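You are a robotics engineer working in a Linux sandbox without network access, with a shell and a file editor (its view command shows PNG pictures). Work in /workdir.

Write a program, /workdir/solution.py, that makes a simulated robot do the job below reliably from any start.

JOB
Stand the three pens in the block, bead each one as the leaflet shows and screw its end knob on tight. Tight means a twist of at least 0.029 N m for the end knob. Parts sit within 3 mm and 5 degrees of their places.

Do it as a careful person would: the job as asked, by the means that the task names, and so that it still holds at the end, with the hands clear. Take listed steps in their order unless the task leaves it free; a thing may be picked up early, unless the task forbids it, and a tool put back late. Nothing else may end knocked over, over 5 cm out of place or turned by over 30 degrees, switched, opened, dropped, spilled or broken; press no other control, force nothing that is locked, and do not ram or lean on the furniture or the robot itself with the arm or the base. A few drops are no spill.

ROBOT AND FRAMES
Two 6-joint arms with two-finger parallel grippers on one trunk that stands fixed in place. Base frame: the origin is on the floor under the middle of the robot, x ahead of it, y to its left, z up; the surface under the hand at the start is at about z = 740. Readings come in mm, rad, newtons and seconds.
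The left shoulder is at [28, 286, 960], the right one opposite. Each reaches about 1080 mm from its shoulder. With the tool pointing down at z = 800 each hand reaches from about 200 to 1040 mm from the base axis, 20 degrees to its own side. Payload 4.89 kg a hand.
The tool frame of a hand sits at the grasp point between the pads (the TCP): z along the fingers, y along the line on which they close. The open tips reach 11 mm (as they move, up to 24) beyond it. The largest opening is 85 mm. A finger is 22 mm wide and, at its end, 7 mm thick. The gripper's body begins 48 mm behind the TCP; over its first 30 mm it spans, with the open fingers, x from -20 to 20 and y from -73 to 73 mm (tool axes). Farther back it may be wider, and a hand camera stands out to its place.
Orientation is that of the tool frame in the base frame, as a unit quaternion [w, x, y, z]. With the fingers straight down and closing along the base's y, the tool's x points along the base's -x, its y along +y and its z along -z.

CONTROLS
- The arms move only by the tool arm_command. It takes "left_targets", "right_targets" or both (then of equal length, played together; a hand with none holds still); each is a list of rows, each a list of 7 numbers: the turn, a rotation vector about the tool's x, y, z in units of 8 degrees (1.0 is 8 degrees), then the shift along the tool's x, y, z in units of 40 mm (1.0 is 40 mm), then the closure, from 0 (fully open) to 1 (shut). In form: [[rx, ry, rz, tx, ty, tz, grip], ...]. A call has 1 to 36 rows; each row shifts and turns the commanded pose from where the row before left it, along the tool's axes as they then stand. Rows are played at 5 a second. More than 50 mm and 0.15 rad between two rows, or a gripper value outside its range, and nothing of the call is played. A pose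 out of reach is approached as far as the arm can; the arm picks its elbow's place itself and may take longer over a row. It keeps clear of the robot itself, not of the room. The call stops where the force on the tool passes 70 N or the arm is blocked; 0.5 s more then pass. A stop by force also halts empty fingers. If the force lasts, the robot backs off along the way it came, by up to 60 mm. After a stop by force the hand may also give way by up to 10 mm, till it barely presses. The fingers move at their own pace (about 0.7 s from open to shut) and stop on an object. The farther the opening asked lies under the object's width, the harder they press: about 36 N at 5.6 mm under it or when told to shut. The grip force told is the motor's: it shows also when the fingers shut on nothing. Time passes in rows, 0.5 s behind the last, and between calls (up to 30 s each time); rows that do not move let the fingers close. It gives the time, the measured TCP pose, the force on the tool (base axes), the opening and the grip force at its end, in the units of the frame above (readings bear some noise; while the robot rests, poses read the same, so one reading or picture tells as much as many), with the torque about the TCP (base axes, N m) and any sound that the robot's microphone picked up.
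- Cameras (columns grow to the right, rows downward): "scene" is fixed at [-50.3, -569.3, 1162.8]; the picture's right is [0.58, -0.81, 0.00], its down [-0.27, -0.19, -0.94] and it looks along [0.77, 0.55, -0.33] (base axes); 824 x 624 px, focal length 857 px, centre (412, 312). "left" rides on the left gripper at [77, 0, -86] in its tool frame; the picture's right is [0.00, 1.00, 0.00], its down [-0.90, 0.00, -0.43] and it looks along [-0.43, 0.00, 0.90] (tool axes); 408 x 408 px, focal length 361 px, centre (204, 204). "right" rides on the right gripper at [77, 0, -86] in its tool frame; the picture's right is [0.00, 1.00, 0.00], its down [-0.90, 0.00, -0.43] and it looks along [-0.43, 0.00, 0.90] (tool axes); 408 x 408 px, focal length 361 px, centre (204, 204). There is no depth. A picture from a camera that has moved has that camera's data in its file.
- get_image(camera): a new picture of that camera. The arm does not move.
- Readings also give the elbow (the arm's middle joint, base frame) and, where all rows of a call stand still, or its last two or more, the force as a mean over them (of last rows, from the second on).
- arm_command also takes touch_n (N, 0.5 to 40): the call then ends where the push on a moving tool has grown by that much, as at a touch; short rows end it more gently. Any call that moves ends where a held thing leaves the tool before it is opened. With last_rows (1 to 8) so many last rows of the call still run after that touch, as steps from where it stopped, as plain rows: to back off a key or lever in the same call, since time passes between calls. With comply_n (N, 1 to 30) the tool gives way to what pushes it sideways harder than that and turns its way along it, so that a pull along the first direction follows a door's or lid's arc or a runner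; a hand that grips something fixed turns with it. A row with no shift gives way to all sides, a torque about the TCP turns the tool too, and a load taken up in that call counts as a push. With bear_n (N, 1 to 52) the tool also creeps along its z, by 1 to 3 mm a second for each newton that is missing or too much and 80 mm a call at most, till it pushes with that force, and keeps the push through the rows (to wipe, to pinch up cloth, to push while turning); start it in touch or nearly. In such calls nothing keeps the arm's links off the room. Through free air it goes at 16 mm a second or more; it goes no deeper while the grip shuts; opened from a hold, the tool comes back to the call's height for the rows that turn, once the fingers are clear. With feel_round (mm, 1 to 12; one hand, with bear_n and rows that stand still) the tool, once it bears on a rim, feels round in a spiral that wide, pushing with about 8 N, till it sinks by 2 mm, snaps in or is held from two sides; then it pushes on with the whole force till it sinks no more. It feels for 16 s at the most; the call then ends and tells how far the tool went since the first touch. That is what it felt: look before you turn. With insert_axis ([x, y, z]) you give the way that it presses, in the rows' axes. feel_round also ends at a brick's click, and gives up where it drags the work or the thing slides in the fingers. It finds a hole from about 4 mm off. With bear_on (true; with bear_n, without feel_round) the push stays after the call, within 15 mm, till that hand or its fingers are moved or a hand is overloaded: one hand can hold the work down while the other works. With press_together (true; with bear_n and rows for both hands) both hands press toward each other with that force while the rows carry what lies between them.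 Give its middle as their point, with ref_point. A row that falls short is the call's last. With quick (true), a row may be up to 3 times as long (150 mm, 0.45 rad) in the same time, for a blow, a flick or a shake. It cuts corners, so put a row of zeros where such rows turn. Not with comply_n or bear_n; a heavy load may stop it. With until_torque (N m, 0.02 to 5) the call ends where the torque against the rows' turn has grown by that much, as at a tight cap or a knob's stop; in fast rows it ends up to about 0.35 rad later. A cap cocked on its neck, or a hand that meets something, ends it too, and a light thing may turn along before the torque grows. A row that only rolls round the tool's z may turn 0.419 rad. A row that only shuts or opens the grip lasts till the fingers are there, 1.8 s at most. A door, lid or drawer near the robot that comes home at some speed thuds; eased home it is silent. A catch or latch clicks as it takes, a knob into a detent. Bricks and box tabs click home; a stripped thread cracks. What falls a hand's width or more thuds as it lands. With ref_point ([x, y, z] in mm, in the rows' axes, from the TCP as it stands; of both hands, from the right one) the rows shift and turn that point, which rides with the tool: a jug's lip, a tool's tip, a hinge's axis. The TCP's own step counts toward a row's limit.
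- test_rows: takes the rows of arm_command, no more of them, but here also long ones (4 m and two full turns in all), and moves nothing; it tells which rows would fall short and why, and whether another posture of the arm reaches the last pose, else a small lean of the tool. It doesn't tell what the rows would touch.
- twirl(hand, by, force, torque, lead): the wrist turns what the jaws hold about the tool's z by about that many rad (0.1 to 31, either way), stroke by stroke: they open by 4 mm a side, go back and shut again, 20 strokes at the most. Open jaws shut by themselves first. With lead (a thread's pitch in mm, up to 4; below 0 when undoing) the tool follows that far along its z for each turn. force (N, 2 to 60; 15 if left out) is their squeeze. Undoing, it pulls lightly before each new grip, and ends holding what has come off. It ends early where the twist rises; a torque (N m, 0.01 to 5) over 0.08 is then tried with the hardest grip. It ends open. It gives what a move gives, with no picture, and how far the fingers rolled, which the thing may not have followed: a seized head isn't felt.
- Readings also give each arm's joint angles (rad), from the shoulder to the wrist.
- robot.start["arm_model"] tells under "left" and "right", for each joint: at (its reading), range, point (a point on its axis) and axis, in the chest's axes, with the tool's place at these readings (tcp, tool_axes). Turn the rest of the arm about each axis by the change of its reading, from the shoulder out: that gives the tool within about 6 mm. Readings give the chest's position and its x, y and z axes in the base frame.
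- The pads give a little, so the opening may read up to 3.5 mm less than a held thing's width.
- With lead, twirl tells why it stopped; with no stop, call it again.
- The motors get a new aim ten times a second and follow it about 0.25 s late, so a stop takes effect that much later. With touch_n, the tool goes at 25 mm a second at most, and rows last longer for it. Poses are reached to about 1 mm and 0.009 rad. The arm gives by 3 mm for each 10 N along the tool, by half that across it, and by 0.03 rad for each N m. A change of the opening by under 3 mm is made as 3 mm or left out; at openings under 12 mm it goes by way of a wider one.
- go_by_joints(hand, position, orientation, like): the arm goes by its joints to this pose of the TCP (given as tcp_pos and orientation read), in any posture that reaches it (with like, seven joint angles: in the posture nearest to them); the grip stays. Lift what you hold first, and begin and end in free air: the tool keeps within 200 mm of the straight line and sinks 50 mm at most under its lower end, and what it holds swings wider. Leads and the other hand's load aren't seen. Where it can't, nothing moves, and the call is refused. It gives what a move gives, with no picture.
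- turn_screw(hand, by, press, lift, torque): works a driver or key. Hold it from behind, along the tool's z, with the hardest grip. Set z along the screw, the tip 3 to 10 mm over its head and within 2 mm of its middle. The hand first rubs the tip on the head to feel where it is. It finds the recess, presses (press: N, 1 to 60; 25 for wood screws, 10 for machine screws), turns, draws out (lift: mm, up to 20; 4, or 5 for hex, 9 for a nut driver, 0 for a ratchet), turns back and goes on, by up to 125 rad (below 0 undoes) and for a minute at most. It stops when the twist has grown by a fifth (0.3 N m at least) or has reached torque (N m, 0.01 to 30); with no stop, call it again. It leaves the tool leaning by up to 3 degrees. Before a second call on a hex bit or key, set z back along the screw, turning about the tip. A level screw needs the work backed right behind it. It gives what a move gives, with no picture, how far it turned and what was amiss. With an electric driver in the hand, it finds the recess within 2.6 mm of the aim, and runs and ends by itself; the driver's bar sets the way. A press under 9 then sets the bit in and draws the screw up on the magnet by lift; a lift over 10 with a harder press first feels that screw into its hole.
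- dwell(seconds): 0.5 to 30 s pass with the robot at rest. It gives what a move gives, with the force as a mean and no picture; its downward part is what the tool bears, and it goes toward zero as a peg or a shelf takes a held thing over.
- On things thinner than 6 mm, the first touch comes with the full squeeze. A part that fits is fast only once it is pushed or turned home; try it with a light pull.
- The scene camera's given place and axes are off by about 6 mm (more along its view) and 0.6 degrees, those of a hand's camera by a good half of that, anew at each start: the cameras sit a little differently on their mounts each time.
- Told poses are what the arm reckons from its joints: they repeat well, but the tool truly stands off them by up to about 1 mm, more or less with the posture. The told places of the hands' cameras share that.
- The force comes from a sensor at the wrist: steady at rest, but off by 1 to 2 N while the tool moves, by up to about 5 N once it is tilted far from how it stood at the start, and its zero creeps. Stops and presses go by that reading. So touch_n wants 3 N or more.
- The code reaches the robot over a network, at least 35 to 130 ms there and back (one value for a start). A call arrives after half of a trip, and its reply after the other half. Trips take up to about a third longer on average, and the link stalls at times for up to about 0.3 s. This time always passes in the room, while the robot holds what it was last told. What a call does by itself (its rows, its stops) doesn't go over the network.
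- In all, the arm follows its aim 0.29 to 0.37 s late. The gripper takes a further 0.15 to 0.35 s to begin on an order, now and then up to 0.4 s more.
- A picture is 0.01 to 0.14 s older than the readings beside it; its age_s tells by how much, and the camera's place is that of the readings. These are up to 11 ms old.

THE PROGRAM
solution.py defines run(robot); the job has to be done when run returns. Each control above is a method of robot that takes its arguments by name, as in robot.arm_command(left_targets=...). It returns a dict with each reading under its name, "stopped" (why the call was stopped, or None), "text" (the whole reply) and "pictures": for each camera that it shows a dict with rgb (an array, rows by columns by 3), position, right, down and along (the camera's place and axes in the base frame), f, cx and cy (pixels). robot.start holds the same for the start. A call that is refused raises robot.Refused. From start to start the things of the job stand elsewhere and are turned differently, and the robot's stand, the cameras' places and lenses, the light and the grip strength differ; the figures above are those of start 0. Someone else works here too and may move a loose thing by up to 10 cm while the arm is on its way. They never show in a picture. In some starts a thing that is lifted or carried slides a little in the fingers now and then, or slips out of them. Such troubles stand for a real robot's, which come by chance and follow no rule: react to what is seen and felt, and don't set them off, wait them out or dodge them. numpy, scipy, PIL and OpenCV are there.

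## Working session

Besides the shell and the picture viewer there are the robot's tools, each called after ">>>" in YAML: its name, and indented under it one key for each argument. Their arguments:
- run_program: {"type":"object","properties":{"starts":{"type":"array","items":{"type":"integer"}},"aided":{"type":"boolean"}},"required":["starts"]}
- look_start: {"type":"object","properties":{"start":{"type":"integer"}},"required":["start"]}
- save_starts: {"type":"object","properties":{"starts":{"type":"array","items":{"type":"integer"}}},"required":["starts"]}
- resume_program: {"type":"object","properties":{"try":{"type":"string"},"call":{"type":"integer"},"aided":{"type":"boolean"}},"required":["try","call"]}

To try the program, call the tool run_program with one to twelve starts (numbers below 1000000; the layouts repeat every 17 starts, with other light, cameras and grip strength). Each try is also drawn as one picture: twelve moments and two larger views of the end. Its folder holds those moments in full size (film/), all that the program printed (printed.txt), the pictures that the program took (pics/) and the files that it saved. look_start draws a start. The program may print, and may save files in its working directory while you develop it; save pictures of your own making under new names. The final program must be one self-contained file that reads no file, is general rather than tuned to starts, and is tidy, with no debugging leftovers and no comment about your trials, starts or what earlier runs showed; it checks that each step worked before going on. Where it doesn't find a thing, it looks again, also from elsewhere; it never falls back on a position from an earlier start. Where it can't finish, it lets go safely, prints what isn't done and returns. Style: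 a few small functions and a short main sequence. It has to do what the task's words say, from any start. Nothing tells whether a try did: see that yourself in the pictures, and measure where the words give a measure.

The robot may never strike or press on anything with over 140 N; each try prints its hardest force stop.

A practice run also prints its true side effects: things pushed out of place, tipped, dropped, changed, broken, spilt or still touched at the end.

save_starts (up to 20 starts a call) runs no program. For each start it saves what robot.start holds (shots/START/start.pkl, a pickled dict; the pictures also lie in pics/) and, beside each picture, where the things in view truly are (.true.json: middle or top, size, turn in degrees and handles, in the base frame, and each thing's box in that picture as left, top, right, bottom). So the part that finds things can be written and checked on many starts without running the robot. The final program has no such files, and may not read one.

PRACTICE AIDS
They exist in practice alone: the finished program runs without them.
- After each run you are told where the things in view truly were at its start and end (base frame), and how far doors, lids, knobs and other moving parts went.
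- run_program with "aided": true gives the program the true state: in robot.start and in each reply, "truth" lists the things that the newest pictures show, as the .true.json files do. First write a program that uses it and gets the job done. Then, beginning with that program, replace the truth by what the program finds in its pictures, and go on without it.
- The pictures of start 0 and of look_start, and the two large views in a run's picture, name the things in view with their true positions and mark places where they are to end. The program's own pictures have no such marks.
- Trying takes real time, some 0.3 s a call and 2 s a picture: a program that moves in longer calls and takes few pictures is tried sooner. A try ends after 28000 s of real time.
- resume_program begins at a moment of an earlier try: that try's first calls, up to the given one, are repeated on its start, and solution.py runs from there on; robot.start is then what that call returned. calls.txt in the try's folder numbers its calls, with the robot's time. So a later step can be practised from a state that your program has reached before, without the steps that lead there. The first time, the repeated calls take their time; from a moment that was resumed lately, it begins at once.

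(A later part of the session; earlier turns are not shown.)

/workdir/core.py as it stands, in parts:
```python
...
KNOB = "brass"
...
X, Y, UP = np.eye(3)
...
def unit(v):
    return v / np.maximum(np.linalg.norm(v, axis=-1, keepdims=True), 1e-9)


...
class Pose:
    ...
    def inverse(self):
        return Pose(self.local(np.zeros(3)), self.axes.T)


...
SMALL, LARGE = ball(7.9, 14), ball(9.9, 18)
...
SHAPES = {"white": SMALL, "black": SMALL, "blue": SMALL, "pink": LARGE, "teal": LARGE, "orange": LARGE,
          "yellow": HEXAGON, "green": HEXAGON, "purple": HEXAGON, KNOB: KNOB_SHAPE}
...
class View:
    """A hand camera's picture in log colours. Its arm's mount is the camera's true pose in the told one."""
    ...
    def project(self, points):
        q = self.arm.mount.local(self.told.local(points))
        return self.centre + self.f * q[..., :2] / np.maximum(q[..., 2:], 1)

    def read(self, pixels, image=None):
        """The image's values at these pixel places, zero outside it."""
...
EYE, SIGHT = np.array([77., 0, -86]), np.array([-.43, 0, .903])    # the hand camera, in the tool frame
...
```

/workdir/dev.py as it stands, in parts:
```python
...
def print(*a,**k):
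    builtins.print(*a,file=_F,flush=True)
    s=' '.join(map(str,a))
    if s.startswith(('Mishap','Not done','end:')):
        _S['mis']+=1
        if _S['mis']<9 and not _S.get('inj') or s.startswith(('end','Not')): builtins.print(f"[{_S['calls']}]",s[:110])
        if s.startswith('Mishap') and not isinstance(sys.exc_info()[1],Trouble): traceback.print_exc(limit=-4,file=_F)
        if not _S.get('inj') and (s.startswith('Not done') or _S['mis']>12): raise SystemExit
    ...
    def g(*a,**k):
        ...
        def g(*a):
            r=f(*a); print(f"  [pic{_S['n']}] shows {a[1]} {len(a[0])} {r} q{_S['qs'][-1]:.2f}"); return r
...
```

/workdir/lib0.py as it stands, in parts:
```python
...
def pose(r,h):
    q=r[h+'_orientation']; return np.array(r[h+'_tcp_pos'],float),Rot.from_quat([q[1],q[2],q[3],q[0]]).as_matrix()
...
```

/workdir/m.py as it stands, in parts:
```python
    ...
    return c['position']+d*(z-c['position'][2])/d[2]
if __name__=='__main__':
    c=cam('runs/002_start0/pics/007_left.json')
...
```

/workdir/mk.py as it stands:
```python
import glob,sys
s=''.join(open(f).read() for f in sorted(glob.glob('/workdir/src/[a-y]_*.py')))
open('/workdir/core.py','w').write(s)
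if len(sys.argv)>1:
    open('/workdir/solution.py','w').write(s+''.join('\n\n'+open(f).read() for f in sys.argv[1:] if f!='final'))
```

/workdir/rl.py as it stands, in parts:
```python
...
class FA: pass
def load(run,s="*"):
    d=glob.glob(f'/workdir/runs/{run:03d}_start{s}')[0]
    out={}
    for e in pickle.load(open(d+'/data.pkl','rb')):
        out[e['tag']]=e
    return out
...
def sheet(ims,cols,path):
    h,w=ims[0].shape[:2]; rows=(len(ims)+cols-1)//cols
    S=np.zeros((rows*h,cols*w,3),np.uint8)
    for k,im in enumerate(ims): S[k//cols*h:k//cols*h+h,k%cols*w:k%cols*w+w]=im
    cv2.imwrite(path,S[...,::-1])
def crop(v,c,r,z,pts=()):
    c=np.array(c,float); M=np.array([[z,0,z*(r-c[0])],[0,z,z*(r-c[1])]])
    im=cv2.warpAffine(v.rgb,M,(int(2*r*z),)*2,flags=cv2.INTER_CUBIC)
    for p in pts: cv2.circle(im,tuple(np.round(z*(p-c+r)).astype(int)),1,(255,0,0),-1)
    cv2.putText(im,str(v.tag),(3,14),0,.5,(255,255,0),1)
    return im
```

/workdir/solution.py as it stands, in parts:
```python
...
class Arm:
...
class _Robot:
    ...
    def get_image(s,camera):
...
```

```bash
cd /workdir && cat > t31.py <<'E'
import glob,re,numpy as np
rows=[]
for f in sorted(glob.glob('runs/0[23]*_start*/log.txt')):
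    L=open(f).read().split('\n')
    for i,l in enumerate(L):
        if '] turn_tight' not in l: continue
        zb=[re.search(r'P\(\[.*?, .*?, ([\d.]+)\]',x) for x in L[max(0,i-6):i] if 'measure_part' in x]
        js=[];k=i+1;stops=0;F=[]
        while k<len(L) and L[k].startswith('    <'):
            m=re.search(r'F\[(.*?)\] Tz(\S+) g(\S+) j(\S+)(.*)',L[k]); js.append((float(m[4]),float(m[3]),float(m[2]),'asked' in m[5])); k+=1
        tot=0
        for a,b in zip(js,js[1:]):
            if b[1]<15 and a[1]<15: tot+=b[0]-a[0]
        tot+=4.54 if not js[0][3] else 0
        za=[re.search(r'P\(\[.*?, .*?, ([\d.]+)\].*d\[.*?, .*?, (.*?)\]',x) for x in L[k:k+6] if 'measure_part' in x]
        zb=float(zb[-1][1]) if zb and zb[-1] else 0
        if za and za[0]: zt=float(za[0][1])-float(za[0][2]); za=float(za[0][1])
        else: za=zt=0
        rows.append((f[5:-8],round(np.degrees(tot)),zb,za,round(zt),max(j[2] for j in js),sum(j[3] for j in js)))
print(len(rows))
a=np.array([r[1] for r in rows]); print(np.histogram(a,np.arange(0,3000,100)))
d=np.array([r[2]-r[3] for r in rows if r[2] and r[3]]); print(np.histogram(d,np.arange(-1,5,.25)))
for r in rows:
    if r[1]<900 or r[4]!=882 or r[2]-r[3]<1.3: print(r)
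E
python t31.py; awk '/screw_knob  teal/{f=1} f{print} /AFTER SCREW/{if(f) exit}' runs/034_start107/log.txt | cut -c1-200
```

```text
174
(array([  0,   0,   0,   1,   0,   0,   0,   0,   0,   0,   0,   0,   0,
         0,   0,   0,   0,   0,   0,   0,   2, 123,  25,   0,   0,   0,
         0,   0,   0]), array([   0,  100,  200,  300,  400,  500,  600,  700,  800,  900, 1000,
       1100, 1200, 1300, 1400, 1500, 1600, 1700, 1800, 1900, 2000, 2100,
       2200, 2300, 2400, 2500, 2600, 2700, 2800, 2900]))
(array([ 0,  0,  0,  0,  1,  0,  0,  0,  1,  0,  1,  0,  5, 26, 89, 38,  9,
        0,  0,  0,  1,  0,  0]), array([-1.  , -0.75, -0.5 , -0.25,  0.  ,  0.25,  0.5 ,  0.75,  1.  ,
        1.25,  1.5 ,  1.75,  2.  ,  2.25,  2.5 ,  2.75,  3.  ,  3.25,
        3.5 ,  3.75,  4.  ,  4.25,  4.5 ,  4.75]))
('021_start1', -1666, 883.1, 880.5, 882, 0.1, 1)
('022_start14', -1647, 884.4, 881.4, 882, 0.09, 1)
('022_start15', 2160, 0, 0, 0, 0.1, 1)
('022_start15', 2203, 0, 0, 0, 0.15, 2)
('022_start15', 2162, 0, 0, 0, 0.09, 1)
('022_start19', -1648, 883.2, 882.1, 882, 0.06, 1)
('022_start20', -1638, 883.2, 880.6, 882, 0.11, 2)
('022_start20', -1666, 882.7, 880.4, 882, 0.09, 1)
('022_start20', -1647, 882.9, 880.0, 882, 0.11, 1)
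('022_start22', -1642, 883.3, 880.7, 882, 0.06, 1)
('024_start35', -1655, 883.2, 880.9, 882, 0.1, 1)
('024_start41', -1652, 882.8, 880.0, 882, 0.1, 1)
('027_start14', -1664, 884.5, 882.1, 882, 0.11, 1)
('027_start3', -1656, 883.1, 880.4, 882, 0.12, 1)
('027_start3', -1676, 882.7, 880.0, 882, 0.12, 3)
('028_start5', -1661, 882.7, 880.5, 882, 0.12, 2)
('032_start104', -1639, 883.9, 881.9, 882, 0.05, 1)
('032_start105', -1658, 884.0, 881.3, 882, 0.14, 1)
('032_start105', -2076, 883.6, 880.8, 882, 0.13, 2)
('032_start105', -1648, 883.9, 881.3, 882, 0.13, 1)
('033_start103', -1661, 883.2, 880.6, 882, 0.1, 1)
('033_start104', -1643, 883.8, 881.4, 882, 0.05, 1)
('033_start107', -1678, 883.6, 881.1, 882, 0.09, 1)
('034_start104', -1651, 883.5, 882.0, 882, 0.06, 1)
('034_start107', -1650, 883.5, 881.0, 882, 0.08, 1)
('034_start107', 390, 884.2, 884.0, 884, 0.09, 1)
('034_start116', -1657, 883.6, 880.7, 882, 0.1, 1)
[688 t1585 pic203] screw_knob  teal
  [pic203] barrel_hold (R,P([750.0, 103.4, 815.5] sl124.0 b-37))
  [pic206] measure_block P([761.1, 94.7, 787.2] sl0.0 b0) q0.33
  [pic206] shows brass 3 True q0.63
  [pic206] measure_part P([761.2, 94.8, 884.2] sl0.5 b73) q0.69 true end knob d[-0.8, 0.8, 0.2] T0
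[700 t1624 pic206] take  R brass P([761.2, 94.8, 884.2] sl0.5 b73) P([761.2, 94.8, 903.7] sl180.0 b0)
  [pic207] shows brass 1 True q0.68
[707 t1634 pic207] turn_tight R
    <708> r [761.6, 94.8, 903.3] F[1.0, -0.4, -0.3] Tz0.02 g12.4 j2.096
    <709> r [761.6, 94.8, 903.4] F[0.5, 0.1, -0.3] Tz0.01 g22.0 j2.096
    <710> r [761.1, 94.4, 903.7] F[0.3, -0.4, -0.6] Tz-0.01 g22.0 j-2.449
    <711> r [761.1, 94.5, 903.8] F[0.6, 0.4, -0.6] Tz0.01 g12.1 j-2.449
    <712> r [761.3, 94.8, 903.7] F[1.8, -1.8, -0.8] Tz0.0 g12.1 j2.096
    <713> r [761.3, 94.8, 903.7] F[0.6, -0.3, -1.0] Tz0.0 g22.0 j2.094
    <714> r [761.2, 95.0, 903.8] F[-0.1, -0.3, -0.8] Tz0.02 g22.0 j-2.45
    <715> r [761.2, 95.0, 903.7] F[0.3, -0.2, -0.5] Tz0.03 g12.1 j-2.45
    <716> r [761.4, 94.8, 903.5] F[2.0, -2.7, -1.1] Tz0.0 g12.1 j2.093
    <717> r [761.3, 94.8, 903.5] F[1.0, -0.3, -1.1] Tz0.0 g22.0 j2.091
    <718> r [761.2, 95.1, 903.6] F[0.2, -0.3, -0.7] Tz0.0 g22.3 j-2.45
    <719> r [761.2, 95.0, 903.6] F[0.3, 0.0, -0.6] Tz0.0 g12.4 j-2.45
    <720> r [761.4, 94.7, 903.4] F[1.5, -1.2, -0.6] Tz0.02 g12.4 j2.094
    <721> r [761.2, 94.9, 903.4] F[0.7, 0.3, -0.7] Tz0.02 g22.3 j2.093
    <722> r [761.3, 94.9, 903.3] F[0.2, -0.6, -0.7] Tz-0.01 g22.3 j-2.447
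    <723> r [761.3, 94.9, 903.4] F[0.5, -0.5, -0.7] Tz0.0 g12.1 j-2.447
    <724> r [761.5, 95.3, 903.3] F[0.4, -0.5, -0.9] Tz0.01 g12.1 j-1.55 4 (right torque grew by the amount asked; the commanded pose
    <725> r [761.5, 95.2, 903.3] F[0.3, -0.6, -0.6] Tz0.0 g12.1 j-1.452
    <726> r [761.5, 95.3, 903.3] F[0.0, -0.3, -1.1] Tz0.01 g12.1 j-1.347
    <727> r [761.6, 95.3, 903.3] F[0.5, -0.4, -0.7] Tz-0.01 g12.1 j-1.248
    <728> r [761.7, 95.3, 903.3] F[0.2, -0.7, -0.7] Tz0.03 g12.1 j-1.14
    <729> r [761.7, 95.3, 903.3] F[0.2, -0.4, -0.7] Tz0.0 g12.1 j-1.035
    <730> r [761.9, 95.4, 903.2] F[0.6, -0.9, -0.8] Tz-0.01 g12.1 j-0.93
    <731> r [762.0, 95.4, 903.2] F[0.6, -0.3, -0.8] Tz-0.02 g12.1 j-0.827
    <732> r [762.1, 95.3, 903.2] F[0.6, -0.6, -0.6] Tz0.01 g12.1 j-0.717
    <733> r [762.1, 95.3, 903.2] F[0.6, 0.0, -0.7] Tz0.01 g22.3 j-0.717
    <734> r [761.9, 95.4, 903.3] F[0.5, -0.2, -0.7] Tz0.0 g22.3 j-2.452
    <735> r [761.9, 95.3, 903.3] F[0.2, -1.3, -0.6] Tz0.0 g12.4 j-2.452
    <736> r [762.1, 95.3, 903.2] F[0.0, -0.6, -1.0] Tz0.02 g12.4 j-1.363 5 (right torque grew by the amount asked; the commanded pose
    <737> r [762.0, 95.2, 903.2] F[0.3, -0.3, -0.3] Tz0.0 g12.4 j-1.264
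    <738> r [762.0, 95.2, 903.2] F[0.3, -0.7, -1.3] Tz0.0 g12.4 j-1.159
    <739> r [762.1, 95.2, 903.2] F[0.3, -1.0, -0.8] Tz0.02 g12.4 j-1.051
    <740> r [762.0, 95.1, 903.2] F[0.6, 0.1, -0.9] Tz0.0 g12.4 j-0.946
    <741> r [762.0, 95.1, 903.2] F[0.1, -0.6, -0.9] Tz0.0 g12.4 j-0.846
    <742> r [762.1, 95.1, 903.2] F[0.5, -0.9, -1.3] Tz-0.01 g12.4 j-0.738
    <743> r [762.1, 95.0, 903.2] F[0.4, -0.5, -0.8] Tz0.0 g12.4 j-0.635
    <744> r [762.0, 95.0, 903.2] F[0.1, -0.2, -0.9] Tz0.0 g12.4 j-0.531
    <745> r [762.1, 95.0, 903.2] F[0.3, 0.0, -1.1] Tz0.01 g22.3 j-0.532
    <746> r [762.1, 95.6, 903.5] F[0.8, -0.1, -0.6] Tz-0.01 g22.3 j-2.443
    <747> r [762.0, 95.4, 903.4] F[0.3, -1.4, -0.8] Tz-0.01 g12.1 j-2.443
    <748> r [762.1, 95.2, 903.3] F[-0.3, -1.0, -0.9] Tz0.02 g12.1 j-0.826 7 (right torque grew by the amount asked; the commanded pose
    <749> r [762.0, 95.1, 903.3] F[0.3, -0.6, -0.9] Tz0.02 g12.1 j-0.73
    <750> r [762.0, 95.2, 903.3] F[0.1, -0.4, -0.7] Tz0.01 g12.1 j-0.625
    <751> r [762.0, 95.1, 903.3] F[-0.2, -0.6, -1.1] Tz0.02 g12.1 j-0.52
    <752> r [762.0, 95.1, 903.3] F[0.0, 0.0, -1.0] Tz0.01 g12.1 j-0.414
    <753> r [762.0, 95.0, 903.3] F[-0.1, -1.0, -0.3] Tz0.02 g12.1 j-0.312
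    <754> r [762.0, 95.0, 903.2] F[-0.3, -0.9, -0.5] Tz0.02 g12.1 j-0.211
    <755> r [762.1, 95.0, 903.2] F[0.0, -0.4, -0.9] Tz0.0 g12.1 j-0.103
    <756> r [762.1, 94.9, 903.2] F[-0.1, -0.7, -0.9] Tz0.01 g12.1 j0.003
    <757> r [762.1, 94.9, 903.2] F[0.0, -0.4, -0.9] Tz0.01 g22.0 j0.003
    <758> r [762.1, 95.2, 903.5] F[0.2, -0.2, -1.2] Tz0.0 g22.0 j-2.447
    <759> r [762.0, 95.1, 903.5] F[0.2, -0.5, -0.5] Tz0.01 g12.1 j-2.447
    <760> r [761.9, 95.0, 903.1] F[-0.6, -1.0, -0.4] Tz0.01 g12.1 j2.096
    <761> r [761.9, 95.1, 903.1] F[0.4, -0.2, -0.7] Tz0.01 g22.0 j2.096
    <762> r [761.8, 95.3, 903.6] F[-0.1, -0.6, -0.3] Tz-0.01 g22.0 j-2.452
    <763> r [761.7, 95.2, 903.5] F[-0.3, -1.0, -0.8] Tz-0.02 g12.4 j-2.443
    <764> r [761.9, 95.2, 903.4] F[0.3, -0.7, -0.4] Tz-0.03 g12.4 j-1.178 5 (right torque grew by the amount asked; the commanded pose
    <765> r [761.9, 95.2, 903.4] F[0.2, -0.2, -0.7] Tz0.0 g12.4 j-1.068
    <766> r [761.8, 95.2, 903.4] F[0.3, -0.5, -0.6] Tz0.0 g12.4 j-0.969
    <767> r [761.9, 95.1, 903.3] F[0.0, -0.7, -0.6] Tz-0.01 g12.4 j-0.862
    <768> r [761.9, 95.1, 903.3] F[0.0, -0.7, -0.7] Tz0.01 g12.4 j-0.756
    <769> r [761.9, 95.1, 903.3] F[-0.2, -0.5, -0.3] Tz0.0 g12.4 j-0.651
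    <770> r [761.9, 95.1, 903.3] F[0.2, -0.6, -1.0] Tz-0.01 g12.4 j-0.552
    <771> r [761.9, 95.1, 903.3] F[0.1, -0.4, -0.8] Tz0.01 g12.4 j-0.445
    <772> r [762.0, 95.1, 903.3] F[0.4, -0.5, -0.5] Tz0.01 g12.4 j-0.34
    <773> r [762.0, 95.1, 903.3] F[0.6, -0.4, -0.6] Tz0.01 g22.0 j-0.34
    <774> r [761.8, 95.1, 903.7] F[-0.2, -0.6, -0.6] Tz0.01 g22.0 j-2.44
    <775> r [761.8, 95.1, 903.7] F[0.0, -0.6, -1.2] Tz0.02 g12.4 j-2.44
    <776> r [761.8, 95.0, 903.7] F[0.1, 0.4, -0.6] Tz-0.01 g12.4 j2.098
    <777> r [761.8, 95.0, 903.6] F[0.3, 0.0, -0.7] Tz-0.01 g22.0 j2.098
    <778> r [761.7, 95.2, 902.9] F[0.4, -0.8, -1.0] Tz0.01 g22.0 j-2.449
    <779> r [761.7, 95.1, 903.3] F[0.4, -0.8, -0.5] Tz0.01 g12.1 j-2.44
    <780> r [761.9, 94.9, 902.9] F[0.5, -0.8, -0.8] Tz-0.04 g12.1 j0.155 10 (right torque grew by the amount asked; the commanded pos
    <781> r [761.9, 95.0, 902.9] F[-0.4, -0.6, -0.3] Tz0.08 g12.1 j0.239
    <782> r [761.9, 95.0, 902.9] F[0.4, -0.5, -0.8] Tz0.06 g12.1 j0.342
    <783> r [761.9, 95.0, 902.9] F[0.3, -0.1, -0.9] Tz0.09 g12.1 j0.452
    <784> r [761.9, 94.9, 902.9] F[-0.3, -0.6, -0.5] Tz0.11 g12.1 j0.55
    <785> r [761.9, 95.0, 902.9] F[-0.1, -0.2, -0.7] Tz0.02 g22.0 j0.553
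[785 t1751 pic207] withdraw 
  [pic210] measure_block P([761.5, 95.4, 787.2] sl0.0 b0) q0.32
  [pic210] shows brass 3 True q0.63
  [pic210] measure_part P([758.4, 95.0, 881.4] sl0.4 b144) q0.71 true end knob d[-0.6, 1.0, -0.6] T2
  AFTER SCREW teal block [762.0, 95.0] -128.0 [-3.0, -1.0]T2 [-0.2, -2.9]T1
```

```bash
cd /workdir && cp solution.py solution_034dev.py && cat > exp1.py <<'E'
def _tr(r,near,rad=30):
    return [(t['name'],t['centre'],t['tilt']) for t in r.get('truth',[]) if np.hypot(*(np.array(t['centre'])-near)[:2])<rad]
def run(robot):
    a=Arm(robot,'right',-1); a.opening=0
    r=robot.get_image(camera='right'); print(a.pose.p,np.round(a.pose.axes,2).tolist(),a.gap,_tr(r,a.pose.p))
    cv2.imwrite('x.png',r['pictures']['right']['rgb'][...,::-1])
    r=robot.get_image(camera='scene'); print(_tr(r,a.pose.p,100))
E
python mk.py exp1.py
```

```text
(no output)
```

>>> resume_program:
  try: "034_start117"
  call: 154
  aided: true

```text
start 117: the program ran to its end; ended at 336 s after 2 calls; force stops 0; side effects: pen bead small white is still touched; picture: runs/035_start117/film.png
truly, at the start (base frame, mm): pen block middle [688.0, 89.0, 763.0], turned -113.0 degrees; beadable pen middle [713.0, 303.0, 761.0], turned -94.0 degrees; small bead middle [706.0, -208.0, 755.0], turned -129.0 degrees; large bead middle [697.0, -64.0, 757.0], turned -130.0 degrees; hexagon bead middle [657.0, -218.0, 755.0], turned 88.0 degrees; beadable pen middle [710.0, 250.0, 761.0], turned -94.0 degrees; hexagon bead middle [556.0, -56.0, 755.0], turned -171.0 degrees; large bead middle [659.0, -158.0, 757.0], turned 88.0 degrees; small bead middle [574.0, -168.0, 755.0], turned -23.0 degrees; beadable pen middle [717.0, 355.0, 761.0],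 turned -94.0 degrees; large bead middle [597.0, -216.0, 757.0], turned 88.0 degrees; small bead middle [629.0, -74.0, 755.0], turned -164.0 degrees; hexagon bead middle [488.0, -167.0, 749.0], turned 85.0 degrees; end knob middle [542.0, -94.0, 755.0], turned 88.0 degrees; end knob middle [539.0, -154.0, 755.0], turned 88.0 degrees; end knob middle [537.0, -214.0, 755.0], turned 88.0 degrees
truly, at the end (base frame, mm): pen block middle [687.0, 89.0, 763.0], turned -114.0 degrees; beadable pen middle [712.0, 145.0, 814.0], turned -114.0 degrees; small bead middle [712.0, 145.0, 889.0], turned -57.0 degrees; large bead middle [697.0, -64.0, 757.0], turned -130.0 degrees; hexagon bead middle [657.0, -218.0, 755.0], turned 88.0 degrees; beadable pen middle [687.0, 88.0, 814.0], turned -96.0 degrees; large bead middle [659.0, -158.0, 757.0], turned 88.0 degrees; small bead middle [574.0, -168.0, 755.0], turned -23.0 degrees; beadable pen middle [663.0, 32.0, 814.0], turned -113.0 degrees; large bead middle [597.0, -216.0, 757.0], turned 88.0 degrees; hexagon bead middle [488.0, -167.0, 749.0], turned 85.0 degrees; end knob middle [539.0, -154.0, 755.0], turned 88.0 degrees; end knob middle [537.0, -214.0, 755.0], turned 88.0 degrees; pen rest middle [697.0, 302.0, 751.0], turned -94.0 degrees; bead board middle [634.0, -158.0, 744.0], turned -92.0 degrees; pen leaflet middle [1058.0, 68.0, 873.0], turned -97.0 degrees
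[713.5 144.8 907.5] [[0.99, -0.14, -0.0], [-0.14, -0.99, 0.0], [-0.0, -0.0, -1.0]] 15.7 [('beadable pen', [712.0, 145.0, 814.0], 0), ('small bead', [712.0, 145.0, 889.0], 17)]
[('pen block', [687.0, 89.0, 763.0], 0), ('beadable pen', [712.0, 145.0, 814.0], 0), ('small bead', [712.0, 145.0, 889.0], 17), ('beadable pen', [687.0, 88.0, 814.0], 0)]
```

>>> resume_program:
  try: "034_start117"
  call: 156
  aided: true

```text
start 117: the program ran to its end; ended at 341 s after 2 calls; force stops 0; side effects: pen bead small white is still touched; picture: runs/036_start117/film.png
truly, at the start (base frame, mm): pen block middle [688.0, 89.0, 763.0], turned -113.0 degrees; beadable pen middle [713.0, 303.0, 761.0], turned -94.0 degrees; small bead middle [706.0, -208.0, 755.0], turned -129.0 degrees; large bead middle [697.0, -64.0, 757.0], turned -130.0 degrees; hexagon bead middle [657.0, -218.0, 755.0], turned 88.0 degrees; beadable pen middle [710.0, 250.0, 761.0], turned -94.0 degrees; hexagon bead middle [556.0, -56.0, 755.0], turned -171.0 degrees; large bead middle [659.0, -158.0, 757.0], turned 88.0 degrees; small bead middle [574.0, -168.0, 755.0], turned -23.0 degrees; beadable pen middle [717.0, 355.0, 761.0], turned -94.0 degrees; large bead middle [597.0, -216.0, 757.0], turned 88.0 degrees; small bead middle [629.0, -74.0, 755.0], turned -164.0 degrees; hexagon bead middle [488.0, -167.0, 749.0], turned 85.0 degrees; end knob middle [542.0, -94.0, 755.0], turned 88.0 degrees; end knob middle [539.0, -154.0, 755.0], turned 88.0 degrees; end knob middle [537.0, -214.0, 755.0], turned 88.0 degrees
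truly, at the end (base frame, mm): pen block middle [687.0, 89.0, 764.0], turned -114.0 degrees; beadable pen middle [714.0, 146.0, 814.0], turned -121.0 degrees; small bead middle [709.0, 145.0, 872.0], turned -57.0 degrees; large bead middle [697.0, -64.0, 757.0], turned -130.0 degrees; hexagon bead middle [657.0, -218.0, 755.0], turned 88.0 degrees; beadable pen middle [687.0, 88.0, 814.0], turned -96.0 degrees; large bead middle [659.0, -158.0, 757.0], turned 88.0 degrees; small bead middle [574.0, -168.0, 755.0], turned -23.0 degrees; beadable pen middle [663.0, 32.0, 814.0], turned -113.0 degrees; large bead middle [597.0, -216.0, 757.0], turned 88.0 degrees; hexagon bead middle [488.0, -167.0, 749.0], turned 85.0 degrees; end knob middle [539.0, -154.0, 755.0], turned 88.0 degrees; end knob middle [537.0, -214.0, 755.0], turned 88.0 degrees; pen rest middle [697.0, 302.0, 751.0], turned -94.0 degrees; bead board middle [634.0, -158.0, 744.0], turned -92.0 degrees; pen leaflet middle [1058.0, 68.0, 873.0], turned -97.0 degrees
[710.2 144.6 890.6] [[0.99, -0.14, 0.0], [-0.14, -0.99, -0.0], [0.0, 0.0, -1.0]] 15.7 [('beadable pen', [714.0, 146.0, 814.0], 3), ('small bead', [709.0, 145.0, 872.0], 18)]
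[('pen block', [687.0, 89.0, 764.0], 0), ('beadable pen', [714.0, 146.0, 814.0], 3), ('small bead', [709.0, 145.0, 872.0], 18), ('beadable pen', [687.0, 88.0, 814.0], 0)]
```

```bash
cd /workdir && cat > t32.py <<'E'
import glob,re,numpy as np,collections
R=[]
for f in sorted(glob.glob('runs/0[23]*_start*/log.txt')):
    if int(f[5:8])<22: continue
    L=open(f).read().split('\n')
    kind=None
    for i,l in enumerate(L):
        if '] thread_part' in l: kind=l.split()[-1]
        m=re.search(r'\[pic(\d+)\] slippage (\S+)',l)
        if not m: continue
        held=[x for x in L[i-4:i] if f'[pic{m[1]}] HELD' in x]
        pk=[]
        for x in L[i+1:]:
            if ' peck ' in x: pk.append(round(float(x.split()[-1]),1))
            if 'measure_block' in x or x.startswith(('[','Mishap')): break
        R.append((f[5:-8],kind,float(m[2]),held[0].split('HELD')[1][-48:] if held else '',pk))
print(len(R))
ok=[r for r in R if not r[3]]
print('no HELD',collections.Counter(round(abs(r[2]),1) for r in ok).most_common())
print('beads first peck',collections.Counter(len(r[4]) for r in ok if r[1]!='brass'))
print('knob pecks',collections.Counter(len(r[4]) for r in ok if r[1]=='brass'))
for r in R:
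    if r[3] or abs(r[2])>.7 or (r[1]!='brass' and len(r[4])>1): print(r)
E
python t32.py | cut -c1-170
```

```text
694
no HELD [(0.2, 172), (0.4, 139), (0.6, 105), (0.0, 84), (0.8, 64), (1.0, 27), (1.2, 20), (1.4, 11), (1.6, 10), (1.8, 3), (2.0, 2), (2.2, 1), (9.0, 1), (2.6, 1), (2.8, 1)]
beads first peck Counter({1: 470, 0: 5, 2: 3, 3: 1})
knob pecks Counter({2: 101, 4: 15, 3: 15, 13: 8, 6: 7, 5: 6, 9: 3, 0: 3, 7: 2, 12: 1, 8: 1})
('022_start12', 'white', -0.8, '', [15.2])
('022_start12', 'teal', -1.0, '', [15.8])
('022_start12', 'blue', -1.2, '', [15.2])
('022_start12', 'black', -0.8, '', [15.8])
('022_start12', 'green', -1.8, '', [15.8])
('022_start12', 'brass', -0.8, '', [-0.9, -1.0, -0.9, -0.9, -0.9, -0.8, -0.9, -1.0, 3.1])
('022_start12', 'brass', -1.0, '', [-0.8, -0.4, -0.6, 3.3])
('022_start13', 'white', 1.4, '', [16.5])
('022_start13', 'orange', 1.6, '', [16.3])
('022_start13', 'purple', 0.8, '', [16.5])
('022_start13', 'brass', 1.0, '', [-1.0, 3.2])
('022_start14', 'yellow', 0.8, '', [16.2])
('022_start14', 'purple', -1.4, '', [16.7])
('022_start15', 'yellow', 1.4, '', [15.5])
('022_start15', 'orange', 0.8, '', [15.5])
('022_start17', 'orange', -1.2, '', [15.9])
('022_start17', 'black', -1.8, '', [15.9])
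('022_start19', 'orange', 1.0, '', [16.0])
('022_start19', 'pink', -0.4, ' large bead off[-1.2, 0.1, 0.3] T11 exp4 gap18.8', [-1.5, 6.1, -1.6, -1.5, 6.2])
('022_start19', 'pink', -0.6, 'arge bead off[-1.4, -0.3, -0.5] T11 exp4 gap18.8', [-1.5, -1.4, -1.4, -1.7, 6.4])
('022_start19', 'blue', -0.8, '', [15.6])
('022_start19', 'purple', 1.0, '', [15.9])
('022_start19', 'brass', 0.8, '', [-1.3, 2.7])
('022_start20', 'yellow', 0.8, '', [15.7])
('022_start20', 'brass', -0.8, '', [-0.0, 4.1])
('022_start22', 'orange', -1.0, '', [15.8])
('022_start22', 'pink', 0.8, '', [16.3])
('022_start22', 'blue', -2.0, '', [])
('022_start22', 'brass', -0.8, '', [-0.3, 3.8])
('022_start22', 'brass', -1.2, '', [0.1, 4.0])
('022_start9', 'orange', -0.8, '', [16.4])
('022_start9', 'blue', -0.8, '', [15.9])
('022_start9', 'black', -0.8, '', [15.7])
('022_start9', 'brass', -1.0, '', [-0.2, -0.1, -0.2, -0.2, -0.2, -0.3, -0.3, -0.2, -0.4, -0.4, -0.2, -0.4, -0.2])
('024_start15', 'yellow', 1.0, '', [15.8])
('024_start16', 'white', 0.8, '', [16.1])
('024_start16', 'orange', -1.0, 'large bead off[0.3, -0.6, -1.0] T14 exp0 gap19.2', [5.5, 5.7, 5.7, 5.9, -0.9])
('024_start16', 'orange', -1.0, 'large bead off[-0.2, 0.1, -0.6] T14 exp0 gap19.2', [0.1, 6.6, 6.3, 6.7, 6.5])
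('024_start16', 'orange', 1.2, '', [16.3])
('024_start16', 'pink', 0.8, '', [15.4])
('024_start16', 'teal', 0.8, '', [-1.2, 15.9])
('024_start16', 'blue', 0.8, '', [15.1])
('024_start16', 'brass', 0.8, '', [-0.9, 3.3])
('024_start16', 'brass', 1.4, '', [-0.5, -0.5, -0.5, -0.6, -0.4, -0.6, -0.5, -0.6, -0.6, -0.5, -0.6, 3.7])
('024_start26', 'purple', 1.0, '', [15.5])
('024_start30', 'yellow', -2.2, '', [])
('024_start30', 'purple', -0.8, '', [16.7])
('024_start30', 'black', -0.8, '', [15.7])
('024_start30', 'brass', -0.8, '', [-0.5, 3.5])
('024_start30', 'brass', 3.0, ' end knob off[0.1, 0.4, -42.2] T1 exp0 gap9.2', [])
('024_start30', 'brass', -1.0, '', [-0.6, -0.7, -0.4, -0.5, -0.5, -0.6, -0.3, -0.2, 3.6])
('024_start32', 'purple', -1.6, '', [16.1])
('024_start32', 'black', -0.8, '', [16.3])
('024_start33', 'teal', -1.2, ' large bead off[1.3, 0.1, -0.4] T13 exp3 gap19.1', [5.3, -1.1, -1.0, 5.6, -1.4])
('024_start33', 'teal', -0.8, 'large bead off[0.4, -0.1, -0.4] T13 exp3 gap18.7', [5.7, 5.4, -1.2, 6.0, -1.6])
('024_start33', 'teal', 0.8, '', [15.7])
('024_start33', 'purple', 0.8, '', [15.6])
('024_start33', 'brass', 1.0, '', [-0.9, 3.0])
('024_start38', 'orange', -1.6, '', [15.5])
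('024_start38', 'pink', -0.2, ' large bead off[-1.5, 0.2, 2.8] T0 exp4 gap19.6', [15.1])
('024_start38', 'purple', -1.4, '', [16.1])
('024_start38', 'green', -0.8, '', [16.0])
('024_start38', 'brass', -1.0, '', [0.5, 0.2, 0.4, 4.1])
('024_start40', 'white', 0.2, ' small bead off[1.0, 0.9, 0.4] T21 exp4 gap15.2', [5.0, 4.9, 5.1, 5.2, -1.3])
('024_start40', 'white', -0.2, ' small bead off[1.0, 0.3, -0.4] T23 exp4 gap15.2', [5.1, -0.8, 5.3, -0.4, 0.0])
('024_start40', 'white', 0.8, '', [16.1])
('024_start40', 'orange', 0.8, '', [16.2])
('024_start40', 'teal', 1.2, '', [16.3])
('024_start40', 'brass', 1.0, '', [-0.6, 3.4])
('024_start41', 'pink', -0.6, 'arge bead off[0.6, -0.3, -2.5] T168 exp2 gap18.7', [-1.2, -1.3, -1.1, -1.6, 6.2])
('024_start41', 'pink', -0.2, 'arge bead off[0.3, -0.2, -2.0] T168 exp2 gap18.7', [-0.5, -0.6, -0.5, -1.0, 6.8])
('024_start41', 'pink', -0.6, 'arge bead off[0.3, -0.2, -3.0] T162 exp2 gap19.6', [-0.6, -0.9, -0.7, -0.8, -0.5])
('024_start41', 'pink', -0.6, 'arge bead off[0.3, -0.2, -2.5] T162 exp3 gap19.6', [-1.0, -1.1, -1.2, -1.5, -0.9])
('024_start41', 'blue', -1.2, ' small bead off[0.8, 0.1, -0.4] T17 exp3 gap15.6', [-1.1, -1.0, -1.2, -1.1, -0.8])
('024_start41', 'blue', -1.0, ' small bead off[1.4, -0.1, 0.4] T16 exp3 gap15.6', [-1.0, -1.0, -0.9, -0.9, -0.8])
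('024_start41', 'black', 0.8, '', [16.5])
('024_start42', 'brass', -1.0, '', [-0.4, 3.6])
('024_start44', 'white', 1.6, ' small bead off[-0.1, -0.4, 0.6] T0 exp6 gap15.7', [15.9])
('024_start44', 'yellow', 0.8, '', [15.9])
('024_start44', 'teal', 1.4, '', [15.9])
('024_start44', 'black', 1.2, '', [16.4])
('027_start0', 'green', -0.8, '', [16.5])
('027_start13', 'yellow', 1.0, '', [16.1])
('027_start13', 'orange', 1.2, '', [16.1])
('027_start13', 'teal', 0.8, '', [15.4])
('027_start4', 'white', -0.2, ' small bead off[-1.0, 0.3, 2.6] T0 exp3 gap15.7', [15.7])
('027_start4', 'yellow', -1.0, '', [15.6])
('027_start4', 'orange', -0.4, ' large bead off[-1.5, -0.3, 2.5] T0 exp4 gap19.5', [15.8])
('027_start4', 'pink', -0.0, ' large bead off[-0.9, -0.7, 2.7] T0 exp4 gap19.5', [15.7])
('027_start4', 'teal', -0.6, ' large bead off[-1.5, -0.4, 2.6] T0 exp4 gap19.5', [16.0])
('027_start4', 'purple', -0.8, '', [16.0])
('027_start4', 'green', 0.4, 'hexagon bead off[-0.8, 0.1, 2.8] T0 exp0 gap17.6', [17.0])
('027_start4', 'brass', -0.8, '', [-0.0, -0.0, 0.1, 0.1, 4.1])
('028_start1', 'yellow', -2.0, '', [])
('028_start1', 'yellow', -3.6, 'hexagon bead off[0.9, 0.5, -2.9] T0 exp1 gap17.1', [])
('028_start1', 'purple', -0.8, '', [15.6])
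('028_start1', 'black', -0.8, '', [14.8])
('028_start1', 'brass', -1.2, '', [0.5, 0.5, 4.6])
('028_start16', 'white', 1.4, '', [15.5])
('028_start16', 'orange', -1.2, ' large bead off[0.3, 0.2, -1.0] T8 exp1 gap19.5', [8.7, 0.1, 8.7, 0.5, 8.3])
('028_start16', 'orange', -1.2, 'arge bead off[-0.6, -0.4, -1.2] T10 exp2 gap19.2', [7.8, 0.0, 8.4, 8.5, 8.2])
('028_start16', 'pink', 1.2, '', [16.6])
('028_start16', 'black', 0.4, '', [-1.3, 16.4])
('028_start16', 'brass', 0.8, '', [-0.2, -0.3, 3.5])
('028_start5', 'purple', -1.2, '', [15.6])
('028_start5', 'brass', -8.0, 'exagon bead off[14.3, -2.7, 39.6] T2 exp0 gap8.3', [])
('030_start16', 'white', 1.0, '', [15.5])
('030_start16', 'yellow', -0.8, '', [16.0])
('030_start16', 'purple', 0.6, '', [-1.8, 16.5])
('030_start5', 'orange', 1.2, '', [15.7])
('030_start9', 'blue', -0.8, '', [15.5])
('032_start104', 'white', 0.8, '', [16.3])
('032_start104', 'orange', 1.6, '', [16.0])
('032_start104', 'purple', 1.0, '', [15.8])
('032_start105', 'teal', 0.6, ' large bead off[-0.1, 0.3, 1.0] T13 exp4 gap18.9', [-3.5, -3.5, -3.5, -3.8, 3.0])
('032_start105', 'teal', 0.6, ' large bead off[0.2, -0.4, 0.9] T14 exp4 gap18.9', [-3.4, -3.6, -3.3, -3.6, 3.2])
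('032_start105', 'blue', -1.2, 'small bead off[1.1, -0.2, -1.7] T14 exp4 gap15.7', [5.6, -0.7, 5.5, 5.8, -1.3])
('032_start105', 'blue', -1.4, 'small bead off[1.1, -0.0, -0.8] T13 exp4 gap15.7', [6.1, 5.9, -0.3, 0.4, 6.0])
('032_start105', 'black', -0.8, '', [16.6])
('032_start105', 'green', -1.2, '', [15.9])
('032_start108', 'white', 1.0, '', [15.9])
('032_start108', 'purple', 0.8, '', [15.6])
('032_start108', 'brass', 0.8, '', [-0.9, 3.2])
('032_start111', 'pink', -1.4, 'large bead off[-0.8, -0.6, -0.4] T8 exp2 gap19.2', [8.3, -0.2, -0.4, 9.2, -0.3])
('032_start111', 'pink', -1.0, 'large bead off[-1.7, -0.4, -1.3] T9 exp2 gap19.2', [-0.6, -0.5, -0.6, -0.5, -0.7])
('032_start111', 'purple', -1.0, '', [15.6])
('032_start112', 'white', -1.4, '', [16.1])
('032_start112', 'yellow', -1.6, '', [15.5])
('032_start112', 'teal', -1.2, '', [16.0])
('032_start112', 'black', -1.6, '', [15.7])
('033_start103', 'purple', -0.8, '', [16.3])
('033_start104', 'white', 1.2, '', [15.9])
('033_start104', 'yellow', 0.8, '', [15.9])
('033_start104', 'purple', 0.8, '', [15.5])
('033_start104', 'black', 0.8, '', [15.8])
('033_start107', 'white', -0.0, 'small bead off[0.9, -0.5, -0.9] T14 exp3 gap15.2', [-1.2, -0.9, -0.9, -1.4, 5.6])
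('033_start107', 'white', -0.0, 'small bead off[0.9, -0.4, -1.3] T14 exp3 gap15.2', [-1.0, -0.9, -1.0, -1.2, 5.9])
('033_start107', 'white', -1.4, 'small bead off[0.8, -0.3, -2.7] T10 exp2 gap15.2', [8.2, 0.1, 0.3, 0.1, 8.6])
('033_start107', 'white', -1.8, ' small bead off[1.1, 0.1, -2.8] T10 exp2 gap15.2', [8.2, 0.2, 8.3, 0.1, 8.4])
('033_start107', 'white', 2.2, ' small bead off[2.7, -0.4, 0.7] T14 exp3 gap15.2', [])
('033_start107', 'teal', -1.6, '', [10.2])
('033_start107', 'blue', -0.8, 'small bead off[0.6, -0.3, 0.2] T177 exp3 gap15.2', [15.3])
('033_start107', 'purple', -1.2, '', [16.1])
('033_start107', 'black', -1.0, ' small bead off[1.2, 0.0, -1.0] T12 exp3 gap15.2', [7.1, 7.1, 7.0, 7.5, -0.3])
('033_start107', 'black', -1.4, 'small bead off[1.5, -0.5, -1.4] T10 exp3 gap15.2', [9.3, 0.6, 9.4, 9.0, 0.4])
('033_start107', 'brass', 9.0, '', [])
('033_start107', 'brass', 0.8, '', [-0.8, -0.8, -0.8, -0.8, -0.8, -0.7, -0.7, -0.9, -0.7, -0.8, -0.8, -0.8, -0.8])
('033_start108', 'white', 0.8, '', [16.2])
('033_start108', 'blue', -0.8, '', [16.6])
('033_start108', 'brass', 0.8, '', [-1.2, 2.8])
('033_start109', 'white', -0.8, 'small bead off[1.7, -0.2, -1.6] T28 exp4 gap15.4', [-0.2, -0.3, 5.8, -0.1, -0.1])
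('033_start109', 'white', -0.6, ' small bead off[2.1, 0.3, -2.2] T33 exp4 gap15.4', [0.6, 0.8, 0.3, 0.6, 0.9])
('033_start109', 'orange', -1.0, '', [15.6])
('033_start109', 'teal', -2.2, ' large bead off[0.3, 0.7, -0.6] T12 exp4 gap18.9', [])
('033_start109', 'blue', -0.8, 'small bead off[1.2, -0.6, -0.0] T15 exp4 gap15.7', [-0.8, -0.6, 5.5, 5.3, 0.5])
('033_start109', 'blue', -0.6, ' small bead off[0.6, 0.1, -0.7] T14 exp4 gap15.7', [5.6, 5.5, -0.4, 5.6, 5.6])
('033_start109', 'purple', -1.2, '', [16.1])
('033_start109', 'black', -1.0, ' small bead off[0.8, 0.0, -0.5] T22 exp4 gap15.7', [-1.3, -1.3, -1.3, -1.6, 4.2])
('033_start109', 'black', -2.8, 'small bead off[0.9, -0.4, -2.7] T24 exp4 gap15.7', [])
('033_start109', 'black', -1.6, '', [16.8])
('033_start109', 'green', -0.8, '', [16.3])
('033_start109', 'brass', -0.8, '', [-0.4, -0.4, -0.3, 3.7])
('033_start109', 'brass', -0.8, '', [-0.4, 3.6])
('033_start111', 'white', 1.0, '', [16.5])
('033_start111', 'pink', -1.0, 'arge bead off[-1.7, -0.6, -0.3] T16 exp2 gap19.2', [5.3, 5.4, 5.1, -0.7, 5.4])
('033_start111', 'pink', -0.6, 'arge bead off[-1.3, -0.7, -1.0] T16 exp2 gap19.2', [5.4, -0.9, -1.3, -0.8, 5.4])
('033_start111', 'teal', -2.2, 'large bead off[-1.9, -0.8, -1.3] T9 exp1 gap19.2', [])
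('033_start111', 'green', -1.4, '', [15.8])
('033_start111', 'brass', -1.6, '', [1.1, 5.1])
('033_start112', 'yellow', -1.4, '', [15.7])
('033_start112', 'teal', -1.0, '', [15.9])
('033_start112', 'black', -2.6, '', [])
('034_start104', 'white', 0.8, '', [15.2])
('034_start104', 'teal', 0.8, '', [16.0])
('034_start104', 'purple', 0.8, '', [15.9])
('034_start107', 'blue', -2.8, '', [])
('034_start107', 'green', -1.2, '', [15.8])
('034_start109', 'orange', -1.0, '', [15.6])
('034_start109', 'black', -1.2, '', [15.3])
('034_start109', 'green', -1.2, '', [16.1])
('034_start109', 'brass', -0.8, '', [-0.2, 3.9])
('034_start114', 'orange', 0.8, '', [15.9])
('034_start114', 'green', 0.8, '', [15.8])
('034_start115', 'yellow', -1.4, '', [16.1])
('034_start115', 'orange', -1.8, '', [-1.2, -1.2, 16.0])
('034_start115', 'purple', -0.8, '', [16.1])
('034_start115', 'black', -1.0, '', [15.7])
('034_start115', 'green', -1.2, '', [15.6])
('034_start115', 'brass', -1.0, '', [-1.1, 3.0])
('034_start115', 'brass', -0.8, '', [-0.8, -0.9, -0.8, -0.7, -0.7, -0.9, -0.8, -0.8, -0.9, -0.8, -1.0, -0.8, -0.9])
('034_start116', 'orange', 2.4, ' large bead off[0.6, -0.3, 2.5] T14 exp4 gap18.8', [])
('034_start116', 'purple', -2.6, 'hexagon bead off[0.9, 0.3, -4.4] T0 exp1 gap17.2', [])
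('034_start117', 'white', -1.4, 'small bead off[-1.0, 0.2, -0.5] T17 exp2 gap15.7', [-1.2, 15.8])
('034_start118', 'white', 0.8, '', [16.0])
('034_start118', 'purple', 1.6, '', [16.4])
('034_start118', 'brass', 1.0, '', [-0.6, 3.5])
```

```bash
cd /workdir && ls runs | tr '\n' ' ' | cut -c1-1500; echo; for r in 024_start40 028_start16 033_start107; do ls runs/$r/pics | wc -l; done; cat runs/033_start107/pics/$(ls runs/033_start107/pics | grep json | sed -n 60p)
```

```text
002_start0 003_start0 004_start0 005_start0 006_start0 007_start0 008_start0 009_start0 010_start0 011_start0 012_start0 012_start1 012_start2 012_start3 012_start4 012_start5 012_start6 012_start7 012_start8 013_start10 013_start11 013_start12 013_start13 013_start14 013_start15 013_start16 013_start9 014_start0 015_start0 016_start0 017_start0 017_start1 017_start2 017_start3 017_start4 017_start5 018_start1 018_start2 018_start3 018_start4 018_start5 018_start7 019_start1 019_start2 019_start3 019_start4 020_start0 021_start1 021_start10 021_start11 021_start4 021_start5 021_start6 021_start7 021_start8 022_start12 022_start13 022_start14 022_start15 022_start16 022_start17 022_start19 022_start20 022_start22 022_start9 023_start16 024_start15 024_start16 024_start26 024_start30 024_start32 024_start33 024_start35 024_start38 024_start40 024_start41 024_start42 024_start44 025_start0 025_start1 025_start2 025_start3 025_start4 025_start5 025_start6 025_start7 026_start0 026_start10 026_start11 026_start12 026_start2 026_start5 026_start8 026_start9 027_start0 027_start13 027_start14 027_start3 027_start4 027_start7 028_start1 028_start11 028_start16 028_start5 028_start9 029_start0 029_start16 029_start5 029_start9 030_start11 030_start16 030_start5 030_start9 031_start102 031_start103 031_start104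 031_start105 031_start106 031_start107 031_start108 031_start109 031_start110 031_start111 031_start112 031_start113 032_start104 032_start105 032_start106 032_start108 032_star

0
0
730
{"position": [805.9, 51.8, 1014.2], "right": [-0.6804, -0.7328, 0.0017], "down": [-0.6594, 0.6133, 0.4349], "along": [-0.3198, 0.2948, -0.9005], "f": 361.2, "cx": 204.0, "cy": 204.0, "age_s": 0.048}ls: cannot access 'runs/024_start40/pics': No such file or directory
ls: cannot access 'runs/028_start16/pics': No such file or directory
```

```bash
cd /workdir && cat > held.py <<'E'
# dataset of held-part pictures
from rl import *
import json,re,os
def pics(d): return sorted(f[:-5] for f in glob.glob(d+'/pics/*.json') if not os.path.basename(f).startswith('000'))
def getview(d,P,n,mounts,gap):
    f=P[n-1]; c=json.load(open(f+'.json')); c['rgb']=cv2.imread(f+'.png')[...,::-1]
    h=f.split('_')[-1]; a=FA(); a.name=h; a.gap=gap; a.mount=Pose(*mounts[h]); a.load=None
    cam=Pose(c['position'],np.array([c['right'],c['down'],c['along']]).T)
    S=unit(np.array([-.43,0,.903])); m=Pose(EYE,np.array([Y,np.cross(S,Y),S]).T)
    a.pose=cam@m.inverse(); v=View(c,a); v.rgb=c['rgb']; v.tag=n; return v
def data():
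    out=[]
    for d in sorted(glob.glob('runs/03[234]_start*')):
        E=pickle.load(open(d+'/data.pkl','rb')); mounts={e['hand']:e['mount'] for e in E}
        P=sorted(pics(d),key=lambda f:int(os.path.basename(f).split('_')[0]))
        L=open(d+'/log.txt').read().split('\n')
        for i,l in enumerate(L):
            if '] thread_part' in l: kind=l.split()[-1]
            m=re.search(r'\[pic(\d+)\] slippage (\S+)',l)
            if not m or kind==KNOB: continue
            n=int(m[1]); held=[x for x in L[i-4:i] if f'[pic{n}] HELD' in x]
            g=re.search(r'check_grip None P\(\[(.*?)\]',L[i+1])
            p=np.array(eval(g[1])) if g else np.array([0,0,17. if SHAPES[kind] is LARGE else 18.7])
            tilt=int(re.search(r' T(\d+)',held[0])[1]) if held else 0
            if P[n-1].split('_')[-1] not in mounts: continue
            out.append(dict(d=d,kind=kind,n=n,slip=float(m[2]),tilt=min(tilt,180-tilt),held=held[0].split('HELD')[1] if held else '',p=p,
                 V=[getview(d,P,k,mounts,SHAPES[kind].width) for k in (n-2,n-1,n)]))
    return out
if __name__=='__main__':
    D=data(); print(len(D))
    ims=[]
    bad=[e for e in D if e['tilt']>6]; good=[e for e in D if e['tilt']<=6][::9]
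    for e in bad[:24]+good[:24]:
        v=e['V'][-1]; pose=v.tool@Pose(e['p']); im=crop(v,v.project(pose.p),36,2.3,[v.project(pose(-SHAPES[e['kind']].height/2*UP))])
        cv2.putText(im,f"T{e['tilt']}",(110,14),0,.5,(255,0,0),1); ims.append(im)
    sheet(ims,8,'v/a.png')
E
python held.py
```

```text
217
```

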